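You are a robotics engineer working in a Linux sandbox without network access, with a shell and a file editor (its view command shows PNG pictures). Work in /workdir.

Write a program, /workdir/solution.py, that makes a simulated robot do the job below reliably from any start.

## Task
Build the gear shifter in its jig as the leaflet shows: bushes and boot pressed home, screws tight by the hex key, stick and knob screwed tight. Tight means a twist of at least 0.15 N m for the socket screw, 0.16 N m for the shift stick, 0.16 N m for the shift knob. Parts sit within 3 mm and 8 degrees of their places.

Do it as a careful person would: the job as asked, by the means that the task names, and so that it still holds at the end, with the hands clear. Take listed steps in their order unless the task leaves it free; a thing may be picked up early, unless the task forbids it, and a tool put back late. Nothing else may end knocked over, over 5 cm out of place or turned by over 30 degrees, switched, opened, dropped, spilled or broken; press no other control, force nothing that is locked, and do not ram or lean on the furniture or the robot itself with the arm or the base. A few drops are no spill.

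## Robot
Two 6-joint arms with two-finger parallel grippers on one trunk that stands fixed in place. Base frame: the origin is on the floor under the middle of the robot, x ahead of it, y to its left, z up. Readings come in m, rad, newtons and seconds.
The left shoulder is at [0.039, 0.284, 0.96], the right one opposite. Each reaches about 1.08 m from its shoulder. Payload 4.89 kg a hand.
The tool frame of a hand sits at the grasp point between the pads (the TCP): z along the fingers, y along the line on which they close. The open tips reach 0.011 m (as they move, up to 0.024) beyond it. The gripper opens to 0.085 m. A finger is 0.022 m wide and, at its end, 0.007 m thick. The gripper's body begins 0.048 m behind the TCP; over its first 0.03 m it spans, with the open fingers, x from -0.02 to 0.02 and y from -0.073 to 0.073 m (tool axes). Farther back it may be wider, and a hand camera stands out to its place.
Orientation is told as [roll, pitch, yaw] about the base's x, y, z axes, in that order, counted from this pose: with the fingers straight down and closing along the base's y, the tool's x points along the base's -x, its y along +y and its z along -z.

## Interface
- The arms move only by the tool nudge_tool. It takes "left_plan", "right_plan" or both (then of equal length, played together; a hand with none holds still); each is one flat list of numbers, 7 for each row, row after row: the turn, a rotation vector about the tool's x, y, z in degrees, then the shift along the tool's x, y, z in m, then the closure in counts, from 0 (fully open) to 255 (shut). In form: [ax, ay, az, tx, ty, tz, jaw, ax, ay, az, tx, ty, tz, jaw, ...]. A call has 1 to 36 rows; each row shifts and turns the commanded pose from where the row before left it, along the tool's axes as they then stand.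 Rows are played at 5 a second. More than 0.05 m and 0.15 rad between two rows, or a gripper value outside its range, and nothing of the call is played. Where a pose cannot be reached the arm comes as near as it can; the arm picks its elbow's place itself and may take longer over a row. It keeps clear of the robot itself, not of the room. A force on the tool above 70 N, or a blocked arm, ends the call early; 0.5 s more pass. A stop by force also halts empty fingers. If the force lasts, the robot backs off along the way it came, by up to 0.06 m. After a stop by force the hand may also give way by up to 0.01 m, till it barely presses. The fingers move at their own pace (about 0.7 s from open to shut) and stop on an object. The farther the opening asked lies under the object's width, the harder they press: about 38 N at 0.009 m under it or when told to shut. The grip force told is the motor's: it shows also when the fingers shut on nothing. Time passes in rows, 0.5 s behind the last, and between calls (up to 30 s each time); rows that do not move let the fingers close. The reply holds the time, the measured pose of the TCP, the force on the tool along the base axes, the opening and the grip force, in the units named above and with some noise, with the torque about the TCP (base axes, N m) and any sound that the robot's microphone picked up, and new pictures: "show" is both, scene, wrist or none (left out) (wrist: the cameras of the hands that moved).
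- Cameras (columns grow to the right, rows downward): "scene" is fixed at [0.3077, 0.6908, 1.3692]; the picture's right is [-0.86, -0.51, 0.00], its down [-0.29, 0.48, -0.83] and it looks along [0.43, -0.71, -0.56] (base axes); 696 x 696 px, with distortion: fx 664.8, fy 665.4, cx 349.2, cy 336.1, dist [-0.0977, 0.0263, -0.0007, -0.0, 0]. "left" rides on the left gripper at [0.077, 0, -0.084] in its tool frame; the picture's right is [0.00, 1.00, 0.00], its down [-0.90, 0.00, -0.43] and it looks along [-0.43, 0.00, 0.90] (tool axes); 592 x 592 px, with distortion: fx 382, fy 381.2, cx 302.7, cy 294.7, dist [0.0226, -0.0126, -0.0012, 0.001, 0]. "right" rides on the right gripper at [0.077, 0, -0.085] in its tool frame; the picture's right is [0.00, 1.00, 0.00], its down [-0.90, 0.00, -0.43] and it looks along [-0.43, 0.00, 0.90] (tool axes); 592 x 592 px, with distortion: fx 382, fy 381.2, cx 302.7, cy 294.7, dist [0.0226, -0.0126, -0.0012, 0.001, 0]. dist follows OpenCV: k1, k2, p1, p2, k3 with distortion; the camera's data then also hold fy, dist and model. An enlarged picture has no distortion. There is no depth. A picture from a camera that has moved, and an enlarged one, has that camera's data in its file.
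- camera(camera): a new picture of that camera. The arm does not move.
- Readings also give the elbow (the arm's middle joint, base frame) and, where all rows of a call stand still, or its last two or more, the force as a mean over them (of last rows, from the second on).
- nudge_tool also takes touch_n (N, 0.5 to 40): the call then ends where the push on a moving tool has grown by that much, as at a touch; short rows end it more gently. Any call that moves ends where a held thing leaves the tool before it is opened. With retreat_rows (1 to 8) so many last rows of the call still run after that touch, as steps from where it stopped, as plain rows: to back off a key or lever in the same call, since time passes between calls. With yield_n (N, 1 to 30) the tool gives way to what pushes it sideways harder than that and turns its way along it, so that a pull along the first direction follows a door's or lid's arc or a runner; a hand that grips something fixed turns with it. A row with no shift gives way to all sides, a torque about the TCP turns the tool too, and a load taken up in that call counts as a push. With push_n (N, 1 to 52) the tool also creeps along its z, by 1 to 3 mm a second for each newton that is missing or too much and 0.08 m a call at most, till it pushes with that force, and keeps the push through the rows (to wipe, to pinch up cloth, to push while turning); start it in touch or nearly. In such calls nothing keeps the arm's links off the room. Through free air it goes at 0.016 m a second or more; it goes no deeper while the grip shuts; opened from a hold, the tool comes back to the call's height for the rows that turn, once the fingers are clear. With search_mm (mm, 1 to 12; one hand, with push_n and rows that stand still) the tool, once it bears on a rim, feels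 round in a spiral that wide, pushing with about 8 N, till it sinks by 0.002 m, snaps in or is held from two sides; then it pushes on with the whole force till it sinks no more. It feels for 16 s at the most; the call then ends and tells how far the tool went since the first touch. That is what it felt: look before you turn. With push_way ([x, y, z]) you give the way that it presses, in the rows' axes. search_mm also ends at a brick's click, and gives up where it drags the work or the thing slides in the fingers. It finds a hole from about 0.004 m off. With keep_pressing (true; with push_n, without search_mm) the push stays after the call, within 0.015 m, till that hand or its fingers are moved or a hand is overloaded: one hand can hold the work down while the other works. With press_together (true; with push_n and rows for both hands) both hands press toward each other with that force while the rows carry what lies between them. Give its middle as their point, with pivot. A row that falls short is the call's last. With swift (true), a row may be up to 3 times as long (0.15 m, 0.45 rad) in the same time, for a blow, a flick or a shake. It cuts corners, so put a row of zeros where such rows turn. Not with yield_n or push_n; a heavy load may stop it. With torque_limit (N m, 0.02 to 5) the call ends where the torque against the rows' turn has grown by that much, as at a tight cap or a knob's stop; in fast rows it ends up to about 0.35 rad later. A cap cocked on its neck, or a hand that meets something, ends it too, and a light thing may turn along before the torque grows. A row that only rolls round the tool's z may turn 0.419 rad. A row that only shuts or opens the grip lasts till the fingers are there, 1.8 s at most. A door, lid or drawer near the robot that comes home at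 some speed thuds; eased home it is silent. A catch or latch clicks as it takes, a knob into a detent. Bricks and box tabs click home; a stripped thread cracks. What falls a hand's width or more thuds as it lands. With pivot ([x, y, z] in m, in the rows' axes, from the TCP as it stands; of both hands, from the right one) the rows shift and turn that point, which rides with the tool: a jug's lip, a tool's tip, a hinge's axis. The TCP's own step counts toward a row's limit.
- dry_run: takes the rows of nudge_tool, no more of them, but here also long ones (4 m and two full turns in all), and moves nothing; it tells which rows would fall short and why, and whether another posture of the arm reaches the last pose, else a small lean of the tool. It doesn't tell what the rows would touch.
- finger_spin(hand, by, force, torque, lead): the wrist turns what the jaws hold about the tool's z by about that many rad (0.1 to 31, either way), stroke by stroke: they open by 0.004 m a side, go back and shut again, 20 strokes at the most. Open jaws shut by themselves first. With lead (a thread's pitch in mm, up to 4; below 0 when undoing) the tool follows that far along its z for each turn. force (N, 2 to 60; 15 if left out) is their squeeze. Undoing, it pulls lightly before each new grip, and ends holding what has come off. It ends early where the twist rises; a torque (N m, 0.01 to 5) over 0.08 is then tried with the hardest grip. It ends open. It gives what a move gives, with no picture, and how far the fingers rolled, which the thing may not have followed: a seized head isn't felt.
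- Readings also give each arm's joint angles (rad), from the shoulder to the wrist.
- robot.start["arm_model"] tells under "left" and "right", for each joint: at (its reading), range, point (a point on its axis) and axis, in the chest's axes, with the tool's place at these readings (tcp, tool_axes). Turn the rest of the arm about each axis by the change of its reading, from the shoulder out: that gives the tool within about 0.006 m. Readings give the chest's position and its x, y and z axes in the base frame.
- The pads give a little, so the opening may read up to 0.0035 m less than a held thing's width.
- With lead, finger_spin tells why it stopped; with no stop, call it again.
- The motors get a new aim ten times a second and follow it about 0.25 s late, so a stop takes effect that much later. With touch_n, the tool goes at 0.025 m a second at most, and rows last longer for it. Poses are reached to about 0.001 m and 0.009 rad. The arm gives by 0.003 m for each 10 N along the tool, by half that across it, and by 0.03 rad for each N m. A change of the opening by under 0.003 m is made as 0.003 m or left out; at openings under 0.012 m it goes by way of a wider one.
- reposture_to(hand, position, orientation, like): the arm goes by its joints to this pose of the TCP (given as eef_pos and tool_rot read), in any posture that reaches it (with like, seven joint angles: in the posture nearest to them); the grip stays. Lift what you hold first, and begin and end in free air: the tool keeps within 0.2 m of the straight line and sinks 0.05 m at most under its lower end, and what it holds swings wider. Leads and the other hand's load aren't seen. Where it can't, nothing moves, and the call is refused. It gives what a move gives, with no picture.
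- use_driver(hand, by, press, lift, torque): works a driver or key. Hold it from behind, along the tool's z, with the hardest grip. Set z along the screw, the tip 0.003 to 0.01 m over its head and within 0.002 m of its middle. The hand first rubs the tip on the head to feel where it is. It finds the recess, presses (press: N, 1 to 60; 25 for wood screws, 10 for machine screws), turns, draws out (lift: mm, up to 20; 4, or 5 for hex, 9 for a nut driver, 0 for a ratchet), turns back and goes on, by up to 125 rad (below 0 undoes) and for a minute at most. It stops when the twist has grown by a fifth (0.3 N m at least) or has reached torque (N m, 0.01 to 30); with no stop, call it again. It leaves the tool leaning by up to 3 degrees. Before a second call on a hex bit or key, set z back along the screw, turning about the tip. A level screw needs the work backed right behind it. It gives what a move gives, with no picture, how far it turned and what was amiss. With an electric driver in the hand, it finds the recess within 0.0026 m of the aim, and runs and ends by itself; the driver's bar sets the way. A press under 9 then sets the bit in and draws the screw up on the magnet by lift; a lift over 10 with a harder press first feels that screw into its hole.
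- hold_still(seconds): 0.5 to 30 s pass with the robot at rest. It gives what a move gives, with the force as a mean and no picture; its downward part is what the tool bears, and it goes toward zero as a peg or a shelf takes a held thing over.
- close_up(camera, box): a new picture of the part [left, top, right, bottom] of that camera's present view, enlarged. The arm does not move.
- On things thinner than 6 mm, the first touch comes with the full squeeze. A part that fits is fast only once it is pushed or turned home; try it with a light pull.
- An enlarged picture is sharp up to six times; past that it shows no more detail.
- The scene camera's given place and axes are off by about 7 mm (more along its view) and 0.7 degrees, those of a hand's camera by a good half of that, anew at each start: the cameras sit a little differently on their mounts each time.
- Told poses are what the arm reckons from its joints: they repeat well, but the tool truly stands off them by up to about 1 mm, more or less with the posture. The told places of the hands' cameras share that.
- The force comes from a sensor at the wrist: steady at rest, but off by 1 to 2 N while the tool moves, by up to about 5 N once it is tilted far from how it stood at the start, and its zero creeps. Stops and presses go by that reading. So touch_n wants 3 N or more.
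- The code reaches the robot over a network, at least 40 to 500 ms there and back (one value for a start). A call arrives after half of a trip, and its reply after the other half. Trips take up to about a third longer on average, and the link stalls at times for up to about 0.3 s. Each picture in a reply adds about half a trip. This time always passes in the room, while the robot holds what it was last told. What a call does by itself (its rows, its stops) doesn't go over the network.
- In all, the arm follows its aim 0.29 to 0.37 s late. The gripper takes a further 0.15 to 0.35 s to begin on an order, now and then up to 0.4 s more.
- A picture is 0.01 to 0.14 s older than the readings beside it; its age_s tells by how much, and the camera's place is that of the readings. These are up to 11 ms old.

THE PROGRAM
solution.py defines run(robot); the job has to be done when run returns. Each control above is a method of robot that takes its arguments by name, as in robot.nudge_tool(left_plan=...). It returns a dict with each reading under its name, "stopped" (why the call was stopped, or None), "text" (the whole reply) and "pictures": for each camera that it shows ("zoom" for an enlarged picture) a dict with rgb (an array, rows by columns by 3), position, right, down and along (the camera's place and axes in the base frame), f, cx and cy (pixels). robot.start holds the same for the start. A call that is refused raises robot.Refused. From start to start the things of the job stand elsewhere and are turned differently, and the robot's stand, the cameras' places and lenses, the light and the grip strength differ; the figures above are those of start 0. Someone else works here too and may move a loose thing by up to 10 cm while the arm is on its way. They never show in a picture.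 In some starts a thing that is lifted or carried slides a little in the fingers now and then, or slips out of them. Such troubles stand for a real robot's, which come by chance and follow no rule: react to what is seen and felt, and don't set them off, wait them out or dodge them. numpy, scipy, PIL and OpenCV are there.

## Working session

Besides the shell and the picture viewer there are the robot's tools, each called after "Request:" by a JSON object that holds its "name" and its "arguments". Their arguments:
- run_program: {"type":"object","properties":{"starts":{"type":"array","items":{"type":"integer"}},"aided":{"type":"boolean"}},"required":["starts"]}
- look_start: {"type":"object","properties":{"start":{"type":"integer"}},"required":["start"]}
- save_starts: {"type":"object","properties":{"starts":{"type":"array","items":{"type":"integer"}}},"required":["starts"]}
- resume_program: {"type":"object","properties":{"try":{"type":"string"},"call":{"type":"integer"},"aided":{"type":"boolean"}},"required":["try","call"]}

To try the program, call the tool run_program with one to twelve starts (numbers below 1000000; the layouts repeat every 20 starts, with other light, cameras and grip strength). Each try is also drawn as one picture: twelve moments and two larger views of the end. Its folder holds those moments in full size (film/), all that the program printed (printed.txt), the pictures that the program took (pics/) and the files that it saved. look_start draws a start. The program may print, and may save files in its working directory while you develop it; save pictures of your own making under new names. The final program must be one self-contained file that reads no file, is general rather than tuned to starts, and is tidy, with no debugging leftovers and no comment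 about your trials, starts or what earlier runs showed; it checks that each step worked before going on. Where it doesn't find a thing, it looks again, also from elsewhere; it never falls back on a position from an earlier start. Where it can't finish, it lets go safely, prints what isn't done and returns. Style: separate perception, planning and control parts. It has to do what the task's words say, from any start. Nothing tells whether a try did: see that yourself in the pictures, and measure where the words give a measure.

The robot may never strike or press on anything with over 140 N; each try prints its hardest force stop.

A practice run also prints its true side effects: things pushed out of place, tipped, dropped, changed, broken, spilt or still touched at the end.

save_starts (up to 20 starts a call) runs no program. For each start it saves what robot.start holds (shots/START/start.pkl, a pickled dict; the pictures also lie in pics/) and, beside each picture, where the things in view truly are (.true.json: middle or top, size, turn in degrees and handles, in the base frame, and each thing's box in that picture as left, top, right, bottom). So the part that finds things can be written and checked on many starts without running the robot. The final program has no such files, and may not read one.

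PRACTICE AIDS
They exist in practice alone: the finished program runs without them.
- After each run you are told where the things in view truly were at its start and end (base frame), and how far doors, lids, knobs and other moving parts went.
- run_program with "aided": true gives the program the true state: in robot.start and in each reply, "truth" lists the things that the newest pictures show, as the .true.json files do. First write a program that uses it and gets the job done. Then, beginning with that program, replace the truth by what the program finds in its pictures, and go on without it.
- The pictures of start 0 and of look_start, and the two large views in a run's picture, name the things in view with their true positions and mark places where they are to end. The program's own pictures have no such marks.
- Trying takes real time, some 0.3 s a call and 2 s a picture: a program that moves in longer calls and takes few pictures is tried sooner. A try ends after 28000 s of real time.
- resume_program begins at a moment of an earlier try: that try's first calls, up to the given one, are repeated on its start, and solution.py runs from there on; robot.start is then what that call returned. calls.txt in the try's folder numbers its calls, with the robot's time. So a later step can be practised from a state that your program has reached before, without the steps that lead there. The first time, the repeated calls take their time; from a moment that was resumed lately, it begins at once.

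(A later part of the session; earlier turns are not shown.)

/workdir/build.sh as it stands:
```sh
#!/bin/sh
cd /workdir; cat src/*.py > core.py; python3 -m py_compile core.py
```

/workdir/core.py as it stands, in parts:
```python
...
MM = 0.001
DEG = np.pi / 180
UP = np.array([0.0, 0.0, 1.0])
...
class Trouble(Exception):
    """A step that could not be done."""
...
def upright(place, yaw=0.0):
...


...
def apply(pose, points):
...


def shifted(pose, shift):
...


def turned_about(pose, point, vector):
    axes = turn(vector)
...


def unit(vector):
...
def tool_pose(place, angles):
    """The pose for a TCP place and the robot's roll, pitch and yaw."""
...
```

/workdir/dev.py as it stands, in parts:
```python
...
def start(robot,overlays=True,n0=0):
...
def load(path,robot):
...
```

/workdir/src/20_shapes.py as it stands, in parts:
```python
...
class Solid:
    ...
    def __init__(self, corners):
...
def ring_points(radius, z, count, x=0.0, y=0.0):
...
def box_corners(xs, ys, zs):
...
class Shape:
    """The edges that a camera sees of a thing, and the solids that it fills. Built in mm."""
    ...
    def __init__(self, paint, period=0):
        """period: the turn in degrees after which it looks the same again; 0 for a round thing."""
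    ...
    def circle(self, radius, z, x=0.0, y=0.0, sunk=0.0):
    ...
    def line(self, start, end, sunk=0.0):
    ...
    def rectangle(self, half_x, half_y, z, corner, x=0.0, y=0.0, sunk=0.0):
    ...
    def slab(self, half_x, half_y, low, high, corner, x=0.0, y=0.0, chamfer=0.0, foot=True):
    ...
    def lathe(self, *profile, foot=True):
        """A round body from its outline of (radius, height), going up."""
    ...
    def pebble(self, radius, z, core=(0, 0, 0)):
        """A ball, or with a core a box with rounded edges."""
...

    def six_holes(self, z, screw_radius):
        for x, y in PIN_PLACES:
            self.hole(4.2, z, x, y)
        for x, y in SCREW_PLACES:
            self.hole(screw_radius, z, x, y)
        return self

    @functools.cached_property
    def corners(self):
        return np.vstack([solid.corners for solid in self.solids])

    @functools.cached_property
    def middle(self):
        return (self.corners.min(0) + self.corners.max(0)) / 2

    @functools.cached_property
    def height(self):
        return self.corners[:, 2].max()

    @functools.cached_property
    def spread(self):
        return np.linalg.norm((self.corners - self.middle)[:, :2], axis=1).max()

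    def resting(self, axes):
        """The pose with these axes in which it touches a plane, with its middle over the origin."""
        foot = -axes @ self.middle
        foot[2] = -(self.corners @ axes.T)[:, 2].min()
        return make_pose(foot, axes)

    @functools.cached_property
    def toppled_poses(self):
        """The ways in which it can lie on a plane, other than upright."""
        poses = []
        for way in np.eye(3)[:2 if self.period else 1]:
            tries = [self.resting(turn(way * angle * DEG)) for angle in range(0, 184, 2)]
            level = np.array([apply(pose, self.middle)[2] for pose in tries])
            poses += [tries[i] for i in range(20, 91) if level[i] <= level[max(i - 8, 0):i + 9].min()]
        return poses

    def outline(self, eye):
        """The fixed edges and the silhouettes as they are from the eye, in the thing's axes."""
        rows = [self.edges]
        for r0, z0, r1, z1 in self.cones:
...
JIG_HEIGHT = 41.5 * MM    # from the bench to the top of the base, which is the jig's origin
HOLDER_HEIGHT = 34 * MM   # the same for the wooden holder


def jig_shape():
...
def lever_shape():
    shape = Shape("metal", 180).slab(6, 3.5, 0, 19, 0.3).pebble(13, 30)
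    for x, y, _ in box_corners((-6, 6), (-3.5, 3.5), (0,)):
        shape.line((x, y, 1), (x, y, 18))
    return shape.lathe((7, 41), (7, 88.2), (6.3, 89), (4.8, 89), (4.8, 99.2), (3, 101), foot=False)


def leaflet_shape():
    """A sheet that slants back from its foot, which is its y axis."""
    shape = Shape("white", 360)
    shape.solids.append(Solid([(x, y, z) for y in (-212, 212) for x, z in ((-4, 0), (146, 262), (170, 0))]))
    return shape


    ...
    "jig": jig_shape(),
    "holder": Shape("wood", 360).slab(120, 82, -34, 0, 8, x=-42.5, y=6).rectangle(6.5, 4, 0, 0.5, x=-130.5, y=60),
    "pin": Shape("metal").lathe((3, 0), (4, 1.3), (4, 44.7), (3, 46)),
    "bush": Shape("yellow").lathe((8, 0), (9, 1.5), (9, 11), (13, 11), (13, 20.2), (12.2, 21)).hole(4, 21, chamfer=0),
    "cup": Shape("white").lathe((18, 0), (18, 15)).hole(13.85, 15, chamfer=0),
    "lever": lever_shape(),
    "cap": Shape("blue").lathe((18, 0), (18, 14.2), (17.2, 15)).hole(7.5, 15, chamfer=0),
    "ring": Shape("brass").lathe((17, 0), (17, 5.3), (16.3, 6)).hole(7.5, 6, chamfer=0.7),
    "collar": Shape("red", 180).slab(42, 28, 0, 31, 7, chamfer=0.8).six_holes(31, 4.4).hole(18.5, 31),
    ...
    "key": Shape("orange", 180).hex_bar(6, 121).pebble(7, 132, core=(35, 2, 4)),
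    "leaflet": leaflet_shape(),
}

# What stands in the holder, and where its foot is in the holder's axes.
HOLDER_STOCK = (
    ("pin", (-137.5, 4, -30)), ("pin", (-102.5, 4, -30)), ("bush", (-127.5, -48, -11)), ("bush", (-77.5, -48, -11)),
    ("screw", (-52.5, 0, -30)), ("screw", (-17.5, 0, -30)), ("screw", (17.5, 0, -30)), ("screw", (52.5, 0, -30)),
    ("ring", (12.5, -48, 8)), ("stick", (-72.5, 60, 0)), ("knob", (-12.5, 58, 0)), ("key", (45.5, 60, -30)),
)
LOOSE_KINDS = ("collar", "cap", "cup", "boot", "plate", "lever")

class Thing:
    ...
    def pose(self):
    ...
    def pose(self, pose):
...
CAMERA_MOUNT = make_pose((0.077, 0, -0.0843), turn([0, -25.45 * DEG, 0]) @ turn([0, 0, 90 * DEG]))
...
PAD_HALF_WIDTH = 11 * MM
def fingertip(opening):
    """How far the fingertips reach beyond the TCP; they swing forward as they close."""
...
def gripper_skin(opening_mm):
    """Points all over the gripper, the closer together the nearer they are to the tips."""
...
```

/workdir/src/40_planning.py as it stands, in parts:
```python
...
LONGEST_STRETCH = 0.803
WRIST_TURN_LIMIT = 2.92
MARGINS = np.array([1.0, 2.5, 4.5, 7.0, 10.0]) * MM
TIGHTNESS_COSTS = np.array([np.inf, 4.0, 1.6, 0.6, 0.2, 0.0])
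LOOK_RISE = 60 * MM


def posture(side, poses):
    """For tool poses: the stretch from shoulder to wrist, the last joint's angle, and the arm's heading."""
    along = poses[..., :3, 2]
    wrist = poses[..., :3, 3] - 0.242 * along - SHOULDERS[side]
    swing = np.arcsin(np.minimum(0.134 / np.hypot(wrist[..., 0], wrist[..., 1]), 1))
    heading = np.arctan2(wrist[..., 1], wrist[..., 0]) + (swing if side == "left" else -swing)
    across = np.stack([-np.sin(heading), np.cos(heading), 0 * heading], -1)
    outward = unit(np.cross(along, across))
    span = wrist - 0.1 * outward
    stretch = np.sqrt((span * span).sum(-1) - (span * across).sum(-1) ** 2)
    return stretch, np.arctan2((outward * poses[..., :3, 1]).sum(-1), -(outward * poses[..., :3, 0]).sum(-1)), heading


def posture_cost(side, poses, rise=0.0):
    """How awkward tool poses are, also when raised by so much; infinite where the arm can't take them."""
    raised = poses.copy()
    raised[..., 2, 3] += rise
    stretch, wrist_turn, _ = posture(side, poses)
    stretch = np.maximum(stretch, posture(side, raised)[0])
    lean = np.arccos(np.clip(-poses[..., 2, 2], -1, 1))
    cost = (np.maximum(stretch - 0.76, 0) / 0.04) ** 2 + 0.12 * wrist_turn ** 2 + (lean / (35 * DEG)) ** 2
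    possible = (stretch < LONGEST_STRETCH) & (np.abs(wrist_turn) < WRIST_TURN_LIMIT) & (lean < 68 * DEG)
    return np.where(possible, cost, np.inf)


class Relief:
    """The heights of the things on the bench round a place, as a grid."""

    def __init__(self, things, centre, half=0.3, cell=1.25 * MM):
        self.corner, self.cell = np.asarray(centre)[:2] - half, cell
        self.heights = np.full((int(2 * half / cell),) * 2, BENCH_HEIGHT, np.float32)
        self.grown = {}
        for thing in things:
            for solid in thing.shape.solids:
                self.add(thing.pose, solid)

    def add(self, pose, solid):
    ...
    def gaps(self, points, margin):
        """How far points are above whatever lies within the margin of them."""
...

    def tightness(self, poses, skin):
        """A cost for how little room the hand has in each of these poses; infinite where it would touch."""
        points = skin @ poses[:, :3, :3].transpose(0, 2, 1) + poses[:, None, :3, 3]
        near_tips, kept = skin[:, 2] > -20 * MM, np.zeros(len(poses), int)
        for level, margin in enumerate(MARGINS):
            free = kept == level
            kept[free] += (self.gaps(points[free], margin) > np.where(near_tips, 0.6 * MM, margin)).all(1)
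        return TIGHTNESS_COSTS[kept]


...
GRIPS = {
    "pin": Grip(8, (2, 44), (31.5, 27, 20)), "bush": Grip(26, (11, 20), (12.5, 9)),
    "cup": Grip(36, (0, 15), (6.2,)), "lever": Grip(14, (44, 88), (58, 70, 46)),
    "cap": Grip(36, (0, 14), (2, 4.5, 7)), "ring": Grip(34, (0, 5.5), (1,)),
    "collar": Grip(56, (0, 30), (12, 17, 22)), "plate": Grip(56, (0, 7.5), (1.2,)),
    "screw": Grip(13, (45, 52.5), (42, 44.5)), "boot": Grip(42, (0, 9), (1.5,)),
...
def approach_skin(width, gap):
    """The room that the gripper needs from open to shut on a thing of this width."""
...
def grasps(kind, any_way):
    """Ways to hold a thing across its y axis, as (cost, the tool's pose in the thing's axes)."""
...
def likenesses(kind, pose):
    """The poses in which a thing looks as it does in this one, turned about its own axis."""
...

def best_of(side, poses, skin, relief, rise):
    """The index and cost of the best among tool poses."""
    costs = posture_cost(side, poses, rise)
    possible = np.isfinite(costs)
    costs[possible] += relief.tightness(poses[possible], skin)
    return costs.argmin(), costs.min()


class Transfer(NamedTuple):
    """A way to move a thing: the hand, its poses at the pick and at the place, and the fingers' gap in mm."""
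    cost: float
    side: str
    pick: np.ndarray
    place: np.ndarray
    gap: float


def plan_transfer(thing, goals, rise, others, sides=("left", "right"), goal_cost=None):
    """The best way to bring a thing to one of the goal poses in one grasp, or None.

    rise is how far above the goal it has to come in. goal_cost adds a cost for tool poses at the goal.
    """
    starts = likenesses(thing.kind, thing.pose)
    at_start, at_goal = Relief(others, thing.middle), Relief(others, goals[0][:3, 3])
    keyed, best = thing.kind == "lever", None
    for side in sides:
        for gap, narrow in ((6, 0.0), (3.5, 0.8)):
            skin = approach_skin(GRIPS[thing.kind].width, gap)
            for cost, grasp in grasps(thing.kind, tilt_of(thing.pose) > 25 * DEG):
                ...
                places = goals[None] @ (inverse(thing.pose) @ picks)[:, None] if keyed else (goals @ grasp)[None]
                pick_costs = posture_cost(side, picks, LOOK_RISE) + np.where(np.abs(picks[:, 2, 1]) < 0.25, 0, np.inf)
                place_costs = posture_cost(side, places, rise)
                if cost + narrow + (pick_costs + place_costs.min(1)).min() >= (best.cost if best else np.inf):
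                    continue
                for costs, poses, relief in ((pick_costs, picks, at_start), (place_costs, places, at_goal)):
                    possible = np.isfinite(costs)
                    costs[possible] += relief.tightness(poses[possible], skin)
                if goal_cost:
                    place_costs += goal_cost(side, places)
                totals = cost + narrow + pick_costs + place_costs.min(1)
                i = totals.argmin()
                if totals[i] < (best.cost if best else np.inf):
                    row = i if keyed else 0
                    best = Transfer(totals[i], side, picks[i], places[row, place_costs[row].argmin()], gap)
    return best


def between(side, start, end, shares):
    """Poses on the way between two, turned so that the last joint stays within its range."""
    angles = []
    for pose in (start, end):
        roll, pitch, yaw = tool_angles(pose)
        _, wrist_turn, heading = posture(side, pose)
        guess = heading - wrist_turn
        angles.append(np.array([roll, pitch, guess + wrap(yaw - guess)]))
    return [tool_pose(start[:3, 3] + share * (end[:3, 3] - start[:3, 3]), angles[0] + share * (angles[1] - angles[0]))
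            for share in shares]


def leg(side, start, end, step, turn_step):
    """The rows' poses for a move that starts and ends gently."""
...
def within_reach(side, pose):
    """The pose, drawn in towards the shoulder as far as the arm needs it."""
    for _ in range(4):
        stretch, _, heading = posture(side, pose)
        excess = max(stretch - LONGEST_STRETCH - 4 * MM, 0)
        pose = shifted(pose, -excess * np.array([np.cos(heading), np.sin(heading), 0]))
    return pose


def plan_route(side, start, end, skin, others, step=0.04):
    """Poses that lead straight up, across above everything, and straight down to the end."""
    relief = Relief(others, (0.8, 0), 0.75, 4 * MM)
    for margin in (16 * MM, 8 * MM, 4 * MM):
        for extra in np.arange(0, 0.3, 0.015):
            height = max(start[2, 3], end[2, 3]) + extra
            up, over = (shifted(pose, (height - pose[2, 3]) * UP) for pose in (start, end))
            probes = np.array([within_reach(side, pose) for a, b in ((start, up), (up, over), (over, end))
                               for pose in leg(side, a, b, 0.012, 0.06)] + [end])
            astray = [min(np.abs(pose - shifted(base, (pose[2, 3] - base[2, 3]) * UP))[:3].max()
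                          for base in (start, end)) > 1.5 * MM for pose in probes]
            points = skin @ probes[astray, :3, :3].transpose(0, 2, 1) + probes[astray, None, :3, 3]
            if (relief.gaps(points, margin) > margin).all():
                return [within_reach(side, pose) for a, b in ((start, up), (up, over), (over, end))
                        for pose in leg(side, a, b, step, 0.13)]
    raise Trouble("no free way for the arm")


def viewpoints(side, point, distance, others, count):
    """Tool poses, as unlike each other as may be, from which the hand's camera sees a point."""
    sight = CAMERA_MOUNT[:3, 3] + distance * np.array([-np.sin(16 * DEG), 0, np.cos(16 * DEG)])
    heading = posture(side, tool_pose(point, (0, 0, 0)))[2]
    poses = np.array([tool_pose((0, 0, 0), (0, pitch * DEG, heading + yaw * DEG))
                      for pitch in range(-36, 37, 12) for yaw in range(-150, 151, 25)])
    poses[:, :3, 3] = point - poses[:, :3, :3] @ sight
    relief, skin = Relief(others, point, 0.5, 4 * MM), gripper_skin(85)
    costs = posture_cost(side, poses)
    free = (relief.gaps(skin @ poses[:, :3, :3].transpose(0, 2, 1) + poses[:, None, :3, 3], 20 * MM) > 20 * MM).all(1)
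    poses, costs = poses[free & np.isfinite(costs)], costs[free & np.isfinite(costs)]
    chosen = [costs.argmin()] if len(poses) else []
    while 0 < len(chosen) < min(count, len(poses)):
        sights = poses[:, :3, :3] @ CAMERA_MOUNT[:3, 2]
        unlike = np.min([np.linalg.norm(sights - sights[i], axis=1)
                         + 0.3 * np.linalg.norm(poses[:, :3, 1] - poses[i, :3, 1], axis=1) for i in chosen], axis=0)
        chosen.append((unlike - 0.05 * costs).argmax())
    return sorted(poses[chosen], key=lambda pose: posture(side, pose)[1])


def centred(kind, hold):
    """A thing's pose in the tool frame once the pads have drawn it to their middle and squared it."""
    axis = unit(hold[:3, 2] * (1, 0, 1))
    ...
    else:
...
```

View /workdir/view/a.png

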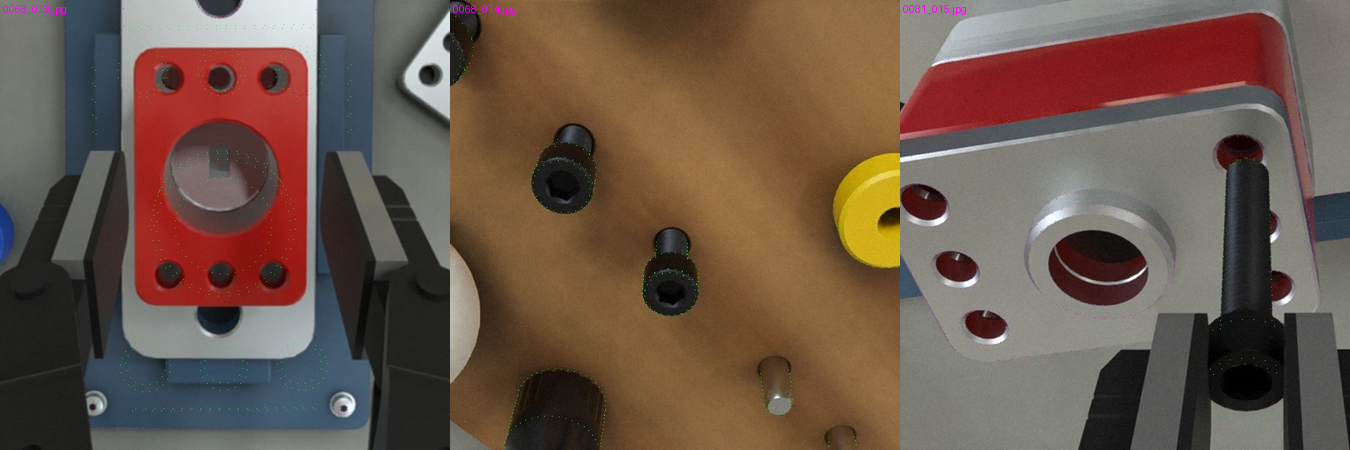

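```bash
cd /workdir && cp -r src src_old1 && python3 - <<'EOF'
s=open('src/20_shapes.py').read()
s=s.replace('''def leaflet_shape():''','''def tang_shape():
    shape = Shape("metal", 180).slab(6, 3.5, 0, 19, 0.3)
    for x, y, _ in box_corners((-6, 6), (-3.5, 3.5), (0,)):
        shape.line((x, y, 1), (x, y, 18))
    return shape


def holder_shape():
    shape = Shape("wood", 360).slab(120, 82, -34, 0, 8, x=-42.5, y=6).rectangle(6.5, 4, 0, 0.5, x=-130.5, y=60)
    for kind, (x, y, _) in HOLDER_STOCK:
        if kind in HOLDER_BORES:
            shape.circle(HOLDER_BORES[kind], 0, x, y)
    return shape


def leaflet_shape():''')
s=s.replace('''    shape = Shape("metal", 180).slab(6, 3.5, 0, 19, 0.3).pebble(13, 30)
    for x, y, _ in box_corners((-6, 6), (-3.5, 3.5), (0,)):
        shape.line((x, y, 1), (x, y, 18))
    return shape.lathe(''','''    return tang_shape().pebble(13, 30).lathe(''')
s=s.replace('''Shape("wood", 360).slab(120, 82, -34, 0, 8, x=-42.5, y=6).rectangle(6.5, 4, 0, 0.5, x=-130.5, y=60),
    "pin"''','''holder_shape(),
    "pin"''')
s=s.replace('''    "lever": lever_shape(),
''','''    "lever": lever_shape(),
    "tang": tang_shape(),
''')
i=s.index('# What stands in the holder'); j=s.index('LOOSE_KINDS')
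stock=s[i:j]
s=s[:i]+s[j:]
s=s.replace('''HOLDER_HEIGHT = 34 * MM   # the same for the wooden holder
''','''HOLDER_HEIGHT = 34 * MM   # the same for the wooden holder

'''+stock+'''HOLDER_BORES = {"pin": 4.3, "screw": 4.3, "key": 3.9}
''')
s=s.replace('''    "leaflet": leaflet_shape(),
''','''    "leaflet": leaflet_shape(),
    "wall": Shape("white").slab(100, 700, 0, 220, 1, x=100),
    "clutter": Shape("white").slab(350, 650, 0, 103, 1),
''')
open('src/20_shapes.py','w').write(s)

s=open('src/40_planning.py').read()
s=s.replace('''def posture(side, poses):
    """For tool poses: the stretch from shoulder to wrist, the last joint's angle, and the arm's heading."""
    along = poses[..., :3, 2]
    wrist = poses[..., :3, 3] - 0.242 * along - SHOULDERS[side]
    swing = np.arcsin(np.minimum(0.134 / np.hypot(wrist[..., 0], wrist[..., 1]), 1))
    heading = np.arctan2(wrist[..., 1], wrist[..., 0]) + (swing if side == "left" else -swing)
    across = np.stack([-np.sin(heading), np.cos(heading), 0 * heading], -1)
    outward = unit(np.cross(along, across))
    span = wrist - 0.1 * outward
    stretch = np.sqrt((span * span).sum(-1) - (span * across).sum(-1) ** 2)
    return stretch, np.arctan2((outward * poses[..., :3, 1]).sum(-1), -(outward * poses[..., :3, 0]).sum(-1)), heading
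''','''class Posture(NamedTuple):
    """How an arm stands for tool poses."""
    stretch: np.ndarray      # from the shoulder to the forearm's end
    wrist_turn: np.ndarray   # the last joint's angle
    heading: np.ndarray      # the direction of the arm, seen from above
    wrist: np.ndarray        # points on the axis of the joint at the forearm's end


def posture(side, poses):
    along = poses[..., :3, 2]
    wrist = poses[..., :3, 3] - 0.242 * along - SHOULDERS[side]
    swing = np.arcsin(np.minimum(0.134 / np.hypot(wrist[..., 0], wrist[..., 1]), 1))
    heading = np.arctan2(wrist[..., 1], wrist[..., 0]) + (swing if side == "left" else -swing)
    across = np.stack([-np.sin(heading), np.cos(heading), 0 * heading], -1)
    outward = unit(np.cross(along, across))
    span = wrist - 0.1 * outward
    sideways = (span * across).sum(-1, keepdims=True) * across
    joint = np.stack([SHOULDERS[side] + span - share * sideways for share in (-0.2, 0.2, 0.6, 1.1)], -2)
    wrist_turn = np.arctan2((outward * poses[..., :3, 1]).sum(-1), -(outward * poses[..., :3, 0]).sum(-1))
    return Posture(np.linalg.norm(span - sideways, axis=-1), wrist_turn, heading, joint)
''')
s=s.replace('''    stretch, wrist_turn, _ = posture(side, poses)
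    stretch = np.maximum(stretch, posture(side, raised)[0])
''','''    stretch, wrist_turn, _, _ = posture(side, poses)
    stretch = np.maximum(stretch, posture(side, raised).stretch)
''')
s=s.replace('''    def __init__(self, things, centre, half=0.3, cell=1.25 * MM):
        self.corner''','''    def __init__(self, things, centre, half=0.3, cell=1.25 * MM):
        self.things = things
        self.corner''')
s=s.replace('''    def tightness(self, poses, skin):
        """A cost for how little room the hand has in each of these poses; infinite where it would touch."""
        points = skin @ poses[:, :3, :3].transpose(0, 2, 1) + poses[:, None, :3, 3]
        near_tips, kept = skin[:, 2] > -20 * MM, np.zeros(len(poses), int)
        for level, margin in enumerate(MARGINS):
            free = kept == level
            kept[free] += (self.gaps(points[free], margin) > np.where(near_tips, 0.6 * MM, margin)).all(1)
        return TIGHTNESS_COSTS[kept]
''','''    @functools.cached_property
    def whole(self):
        """A coarse relief of the whole bench."""
        return Relief(self.things, (0.8, 0), 0.75, 8 * MM)

    def clears(self, poses, skin, margin):
        """For each of these poses, whether the skin's points keep the margin."""
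        return (self.gaps(skin @ poses[:, :3, :3].transpose(0, 2, 1) + poses[:, None, :3, 3], margin) > margin).all(1)

    def clears_wrist(self, side, poses):
        return (self.whole.gaps(posture(side, poses).wrist, 0.8 * WRIST_RADIUS) > WRIST_RADIUS).all(1)

    def tightness(self, side, poses, skin):
        """A cost for how little room the hand has in each of these poses; infinite where it would touch."""
        points = skin @ poses[:, :3, :3].transpose(0, 2, 1) + poses[:, None, :3, 3]
        near_tips, kept = skin[:, 2] > -20 * MM, np.zeros(len(poses), int)
        for level, margin in enumerate(MARGINS):
            free = kept == level
            kept[free] += (self.gaps(points[free], margin) > np.where(near_tips, 0.6 * MM, margin)).all(1)
        return np.where(self.clears_wrist(side, poses), TIGHTNESS_COSTS[kept], np.inf)

    def costs(self, side, poses, skin, rise=0.0):
        """How awkward and how tight tool poses are."""
        costs = posture_cost(side, poses, rise)
        possible = np.isfinite(costs)
        costs[possible] += self.tightness(side, poses[possible], skin)
        return costs
''')
s=s.replace('''WRIST_TURN_LIMIT = 2.92
''','''WRIST_TURN_LIMIT = 2.92
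WRIST_RADIUS = 0.065
''')
i=s.index('def best_of'); j=s.index('class Transfer')
s=s[:i]+s[j:]
s=s.replace("costs[possible] += relief.tightness(poses[possible], skin)\n                if goal_cost","costs[possible] += relief.tightness(side, poses[possible], skin)\n                if goal_cost")
s=s.replace("        _, wrist_turn, heading = posture(side, pose)","        _, wrist_turn, heading, _ = posture(side, pose)")
s=s.replace("        stretch, _, heading = posture(side, pose)","        stretch, _, heading, _ = posture(side, pose)")
i=s.index('def plan_route'); j=s.index('def centred')
s=s[:i]+'''def plan_route(side, start, end, skin, others, step=0.04):
    """Poses that lead straight up, across above everything, and straight down to the end."""
    relief = Relief(others, (0.8, 0), 0.75, 4 * MM)
    for margin in (16 * MM, 8 * MM, 4 * MM):
        for extra in np.arange(0, 0.3, 0.015):
            height = max(start[2, 3], end[2, 3]) + extra
            up, over = (shifted(pose, (height - pose[2, 3]) * UP) for pose in (start, end))
            legs = (start, up), (up, over), (over, end)
            probes = np.array([within_reach(side, pose) for ends in legs for pose in leg(side, *ends, 0.012, 0.06)] + [end])
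            astray = probes[[min(np.abs(pose - shifted(base, (pose[2, 3] - base[2, 3]) * UP))[:3].max()
                                 for base in (start, end)) > 1.5 * MM for pose in probes]]
            if relief.clears(astray, skin, margin).all() and relief.clears_wrist(side, astray).all():
                return [within_reach(side, pose) for ends in legs for pose in leg(side, *ends, step, 0.13)]
    raise Trouble("there is no free way for the arm")


def sidestep(pose, skin, others):
    """The nearest pose at this height from which the way straight up is free."""
    poses = np.array([pose] + [shifted(pose, way) for radius in (4, 8, 12, 16, 20) for way in ring_points(radius * MM, 0, 16)])
    relief = Relief(others, pose[:3, 3])
    for margin in (4 * MM, 2.5 * MM, 1 * MM):
        free = relief.clears(poses, skin, margin)
        if free.any():
            return poses[free.argmax()]
    return pose


def viewpoints(side, point, distance, others, count, slant=0.0):
    """Tool poses, as unlike each other as may be, from which the hand's camera sees a point.

    slant is the least angle between the line of sight and the vertical.
    """
    sight = np.array([-np.sin(16 * DEG), 0, np.cos(16 * DEG)])
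    heading = posture(side, tool_pose(point, (0, 0, 0))).heading
    poses = np.array([tool_pose((0, 0, 0), (0, pitch * DEG, heading + yaw * DEG))
                      for pitch in range(-36, 37, 12) for yaw in range(-150, 151, 25)])
    poses[:, :3, 3] = point - poses[:, :3, :3] @ (CAMERA_MOUNT[:3, 3] + distance * sight)
    relief, costs = Relief(others, point, 0.5, 4 * MM), posture_cost(side, poses)
    free = relief.clears(poses, gripper_skin(85), 16 * MM) & relief.clears_wrist(side, poses)
    free &= np.isfinite(costs) & (-poses[:, 2, :3] @ sight <= np.cos(slant))
    poses, costs = poses[free], costs[free]
    chosen = [costs.argmin()] if len(poses) else []
    while 0 < len(chosen) < min(count, len(poses)):
        sights = poses[:, :3, :3] @ CAMERA_MOUNT[:3, 2]
        unlike = np.min([np.linalg.norm(sights - sights[i], axis=1)
                         + 0.3 * np.linalg.norm(poses[:, :3, 1] - poses[i, :3, 1], axis=1) for i in chosen], axis=0)
        chosen.append((unlike - 0.05 * costs).argmax())
    return sorted(poses[chosen], key=lambda pose: posture(side, pose).wrist_turn)


class Stroke(NamedTuple):
    """A clockwise turn about a vertical axis: the tool's pose at its start, and its angle."""
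    cost: float
    start: np.ndarray
    angle: float


def plan_stroke(side, tool, point, skin, relief, angles):
    """The best stroke for a tool that stands to the vertical through the point as it does in this pose.

    Far from the shoulder the tool has to lean, and only part of the full circle is within reach.
    """
    poses = np.array([turned_about(tool, point, -UP * angle) for angle in np.arange(0, 360, 10) * DEG])
    costs, best = relief.costs(side, poses, skin, 12 * MM), Stroke(np.inf, tool, 0.0)
    for angle in angles:
        worst = np.max([np.roll(costs, -i) for i in range(angle // 10 + 1)], axis=0) + 400 / angle
        if worst.min() < best.cost:
            best = Stroke(worst.min(), poses[worst.argmin()], angle * DEG)
    return best


def plan_key_grasp(key, screws, others):
    """The way to hold the key that suits the holder and all the screws best, or None.

    The camera has to be on the side from which it sees the key's tip past the handle.
    """
    best, skin = None, approach_skin(GRIPS["key"].width, 6)
    at_key, at_screws = Relief(others, key.middle), Relief(others, screws[0].middle)
    heads = [apply(screw.pose, screw.shape.height * UP) for screw in screws]
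    for side in SHOULDERS:
        for cost, grasp in grasps("key", False):
            picks = likenesses("key", key.pose) @ grasp
            costs = at_key.costs(side, picks, skin, LOOK_RISE)
            if grasp[2, 0] < -np.sin(10 * DEG) and np.isfinite(costs.min()):
                strokes = [plan_stroke(side, upright(head) @ grasp, head, skin, at_screws, KEY_STROKES) for head in heads]
                cost += costs.min() + np.mean([stroke.cost for stroke in strokes])
                if cost < (best.cost if best else np.inf):
                    best = Transfer(cost, side, picks[costs.argmin()], strokes[0].start, 6)
    return best


def plan_twirl(thing, others):
    """The hand and the stroke for screwing on a thing that stands on its thread, or None."""
    relief, skin = Relief(others, thing.middle), approach_skin(GRIPS[thing.kind].width, 5)
    plans = [(plan_stroke(side, thing.pose @ grasp, thing.middle, skin, relief, HAND_STROKES), cost, side)
             for side in SHOULDERS for cost, grasp in grasps(thing.kind, False) if grasp[2, 0] < 0.01]
    stroke, _, side = min(plans, key=lambda plan: plan[0].cost + plan[1])
    return (side, stroke) if np.isfinite(stroke.cost) else None


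def plan_press(side, point, opening, others):
    """The best tool pose that has the lowest edges of the fingertips on a point, or None."""
    poses = np.array([tool_pose((0, 0, 0), (0, pitch * DEG, yaw * DEG))
                      for pitch in range(-42, 43, 6) for yaw in range(0, 360, 15)])
    edges = np.outer(np.sign(-poses[:, 2, 0].round(6)), (PAD_HALF_WIDTH, 0, 0)) + fingertip(opening) * UP
    poses[:, :3, 3] = point - np.einsum("nij,nj->ni", poses[:, :3, :3], edges)
    costs = Relief(others, point).costs(side, poses, gripper_skin(round(opening / MM)), 30 * MM)
    return poses[costs.argmin()] if np.isfinite(costs.min()) else None


'''+s[j:]
s=s.replace('''LOOK_RISE = 60 * MM
''','''LOOK_RISE = 60 * MM
KEY_STROKES = (120, 60)
HAND_STROKES = (180, 150, 120, 90, 60)
''')
s=s.replace(''', sides=("left", "right"), goal_cost=None):''',''', sides=("left", "right")):''')
s=s.replace('''rise is how far above the goal it has to come in. goal_cost adds a cost for tool poses at the goal.''','''rise is how far above the goal it has to come in.''')
s=s.replace('''                if goal_cost:
                    place_costs += goal_cost(side, places)
''','')
open('src/40_planning.py','w').write(s)
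EOF
./build.sh; cat t4.py | head -40; python3 - <<'EOF'
import json
for s in range(20):
    names=set()
    for c in ('scene','left','right'):
        for t in json.load(open(f'/workdir/shots/{s}/pics/000_{c}.true.json'))['things']:
            if t['name'] not in names and ('base' in t['name'] or 'rack' in t['name'] or 'leaf' in t['name'] or 'key' in t['name']): print(s,t['name'],t['centre'],t.get('turn')); names.add(t['name'])
EOF
```

```text
from dv import *
import sys
for k in SHAPES:
    if k not in('jig','holder','leaflet'): print(k,[round(tilt_of(p)/DEG) for p in SHAPES[k].toppled_poses],end='; ')
print()
imgs=[]
for s in map(int,sys.argv[1:]):
    T=truth(s); st=pickle.load(open(f'shots/{s}/start.pkl','rb'))
    views=[View(st['pictures'][c],hand=c) for c in('left','right')]
    t0=time.time(); known=[]; out=[]
    L=detect_leaflet(views)
    if L: known.append(L)
    for k in ('jig','holder')+LOOSE_KINDS:
        f=detect(views,k,[t for x in known for t in x.family()])
        if f:
            sc,th=f[0]
            e='' if k not in T else '%.0f'%(np.linalg.norm(th.middle[:2]-T[k][0]['centre'][:2])*1000)
            if k=='holder': e='%.0f'%(np.linalg.norm(th.riders[8].middle[:2]-T['ring'][0]['centre'][:2])*1000)
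            out.append('%s %.2f/%s'%(k,sc,e))
            if sc>0.3: known.append(th)
        else: out.append(k+' -')
    print(s,'%.1fs'%(time.time()-t0),L and fmt(L.pose),' '.join(out))
    for v in views:
        im=draw(v,known)
        if L: cv2.polylines(im,[v.project(apply(L.pose,np.array([[0,-.21,0],[0,.21,0]]))).astype(np.int32)],False,(255,0,255),1)
        imgs.append(im)
sheet(imgs[:6],3)
```

```bash
cd /workdir && ls && cat build.sh && wc -l src/*.py
```

```text
__pycache__
base.pkl
build.sh
core.py
dev.py
devlib.py
dv.py
jigs.py
lg.sh
m1.py
m2.py
m3.py
m4.py
m5.py
m6.py
meas.py
montage.py
pics
runs
shots
showtruth.py
solution.py
src
src_old1
start0
t1.py
t2.py
t3.py
t4.py
t5.py
t6.py
t7.py
t8.py
t9.py
view
#!/bin/sh
cd /workdir; cat src/*.py > core.py; python3 -m py_compile core.py
   94 src/10_geometry.py
  357 src/20_shapes.py
  369 src/30_perception.py
  362 src/40_planning.py
  101 src/50_control.py
  133 src/60_job.py
 1416 total
```

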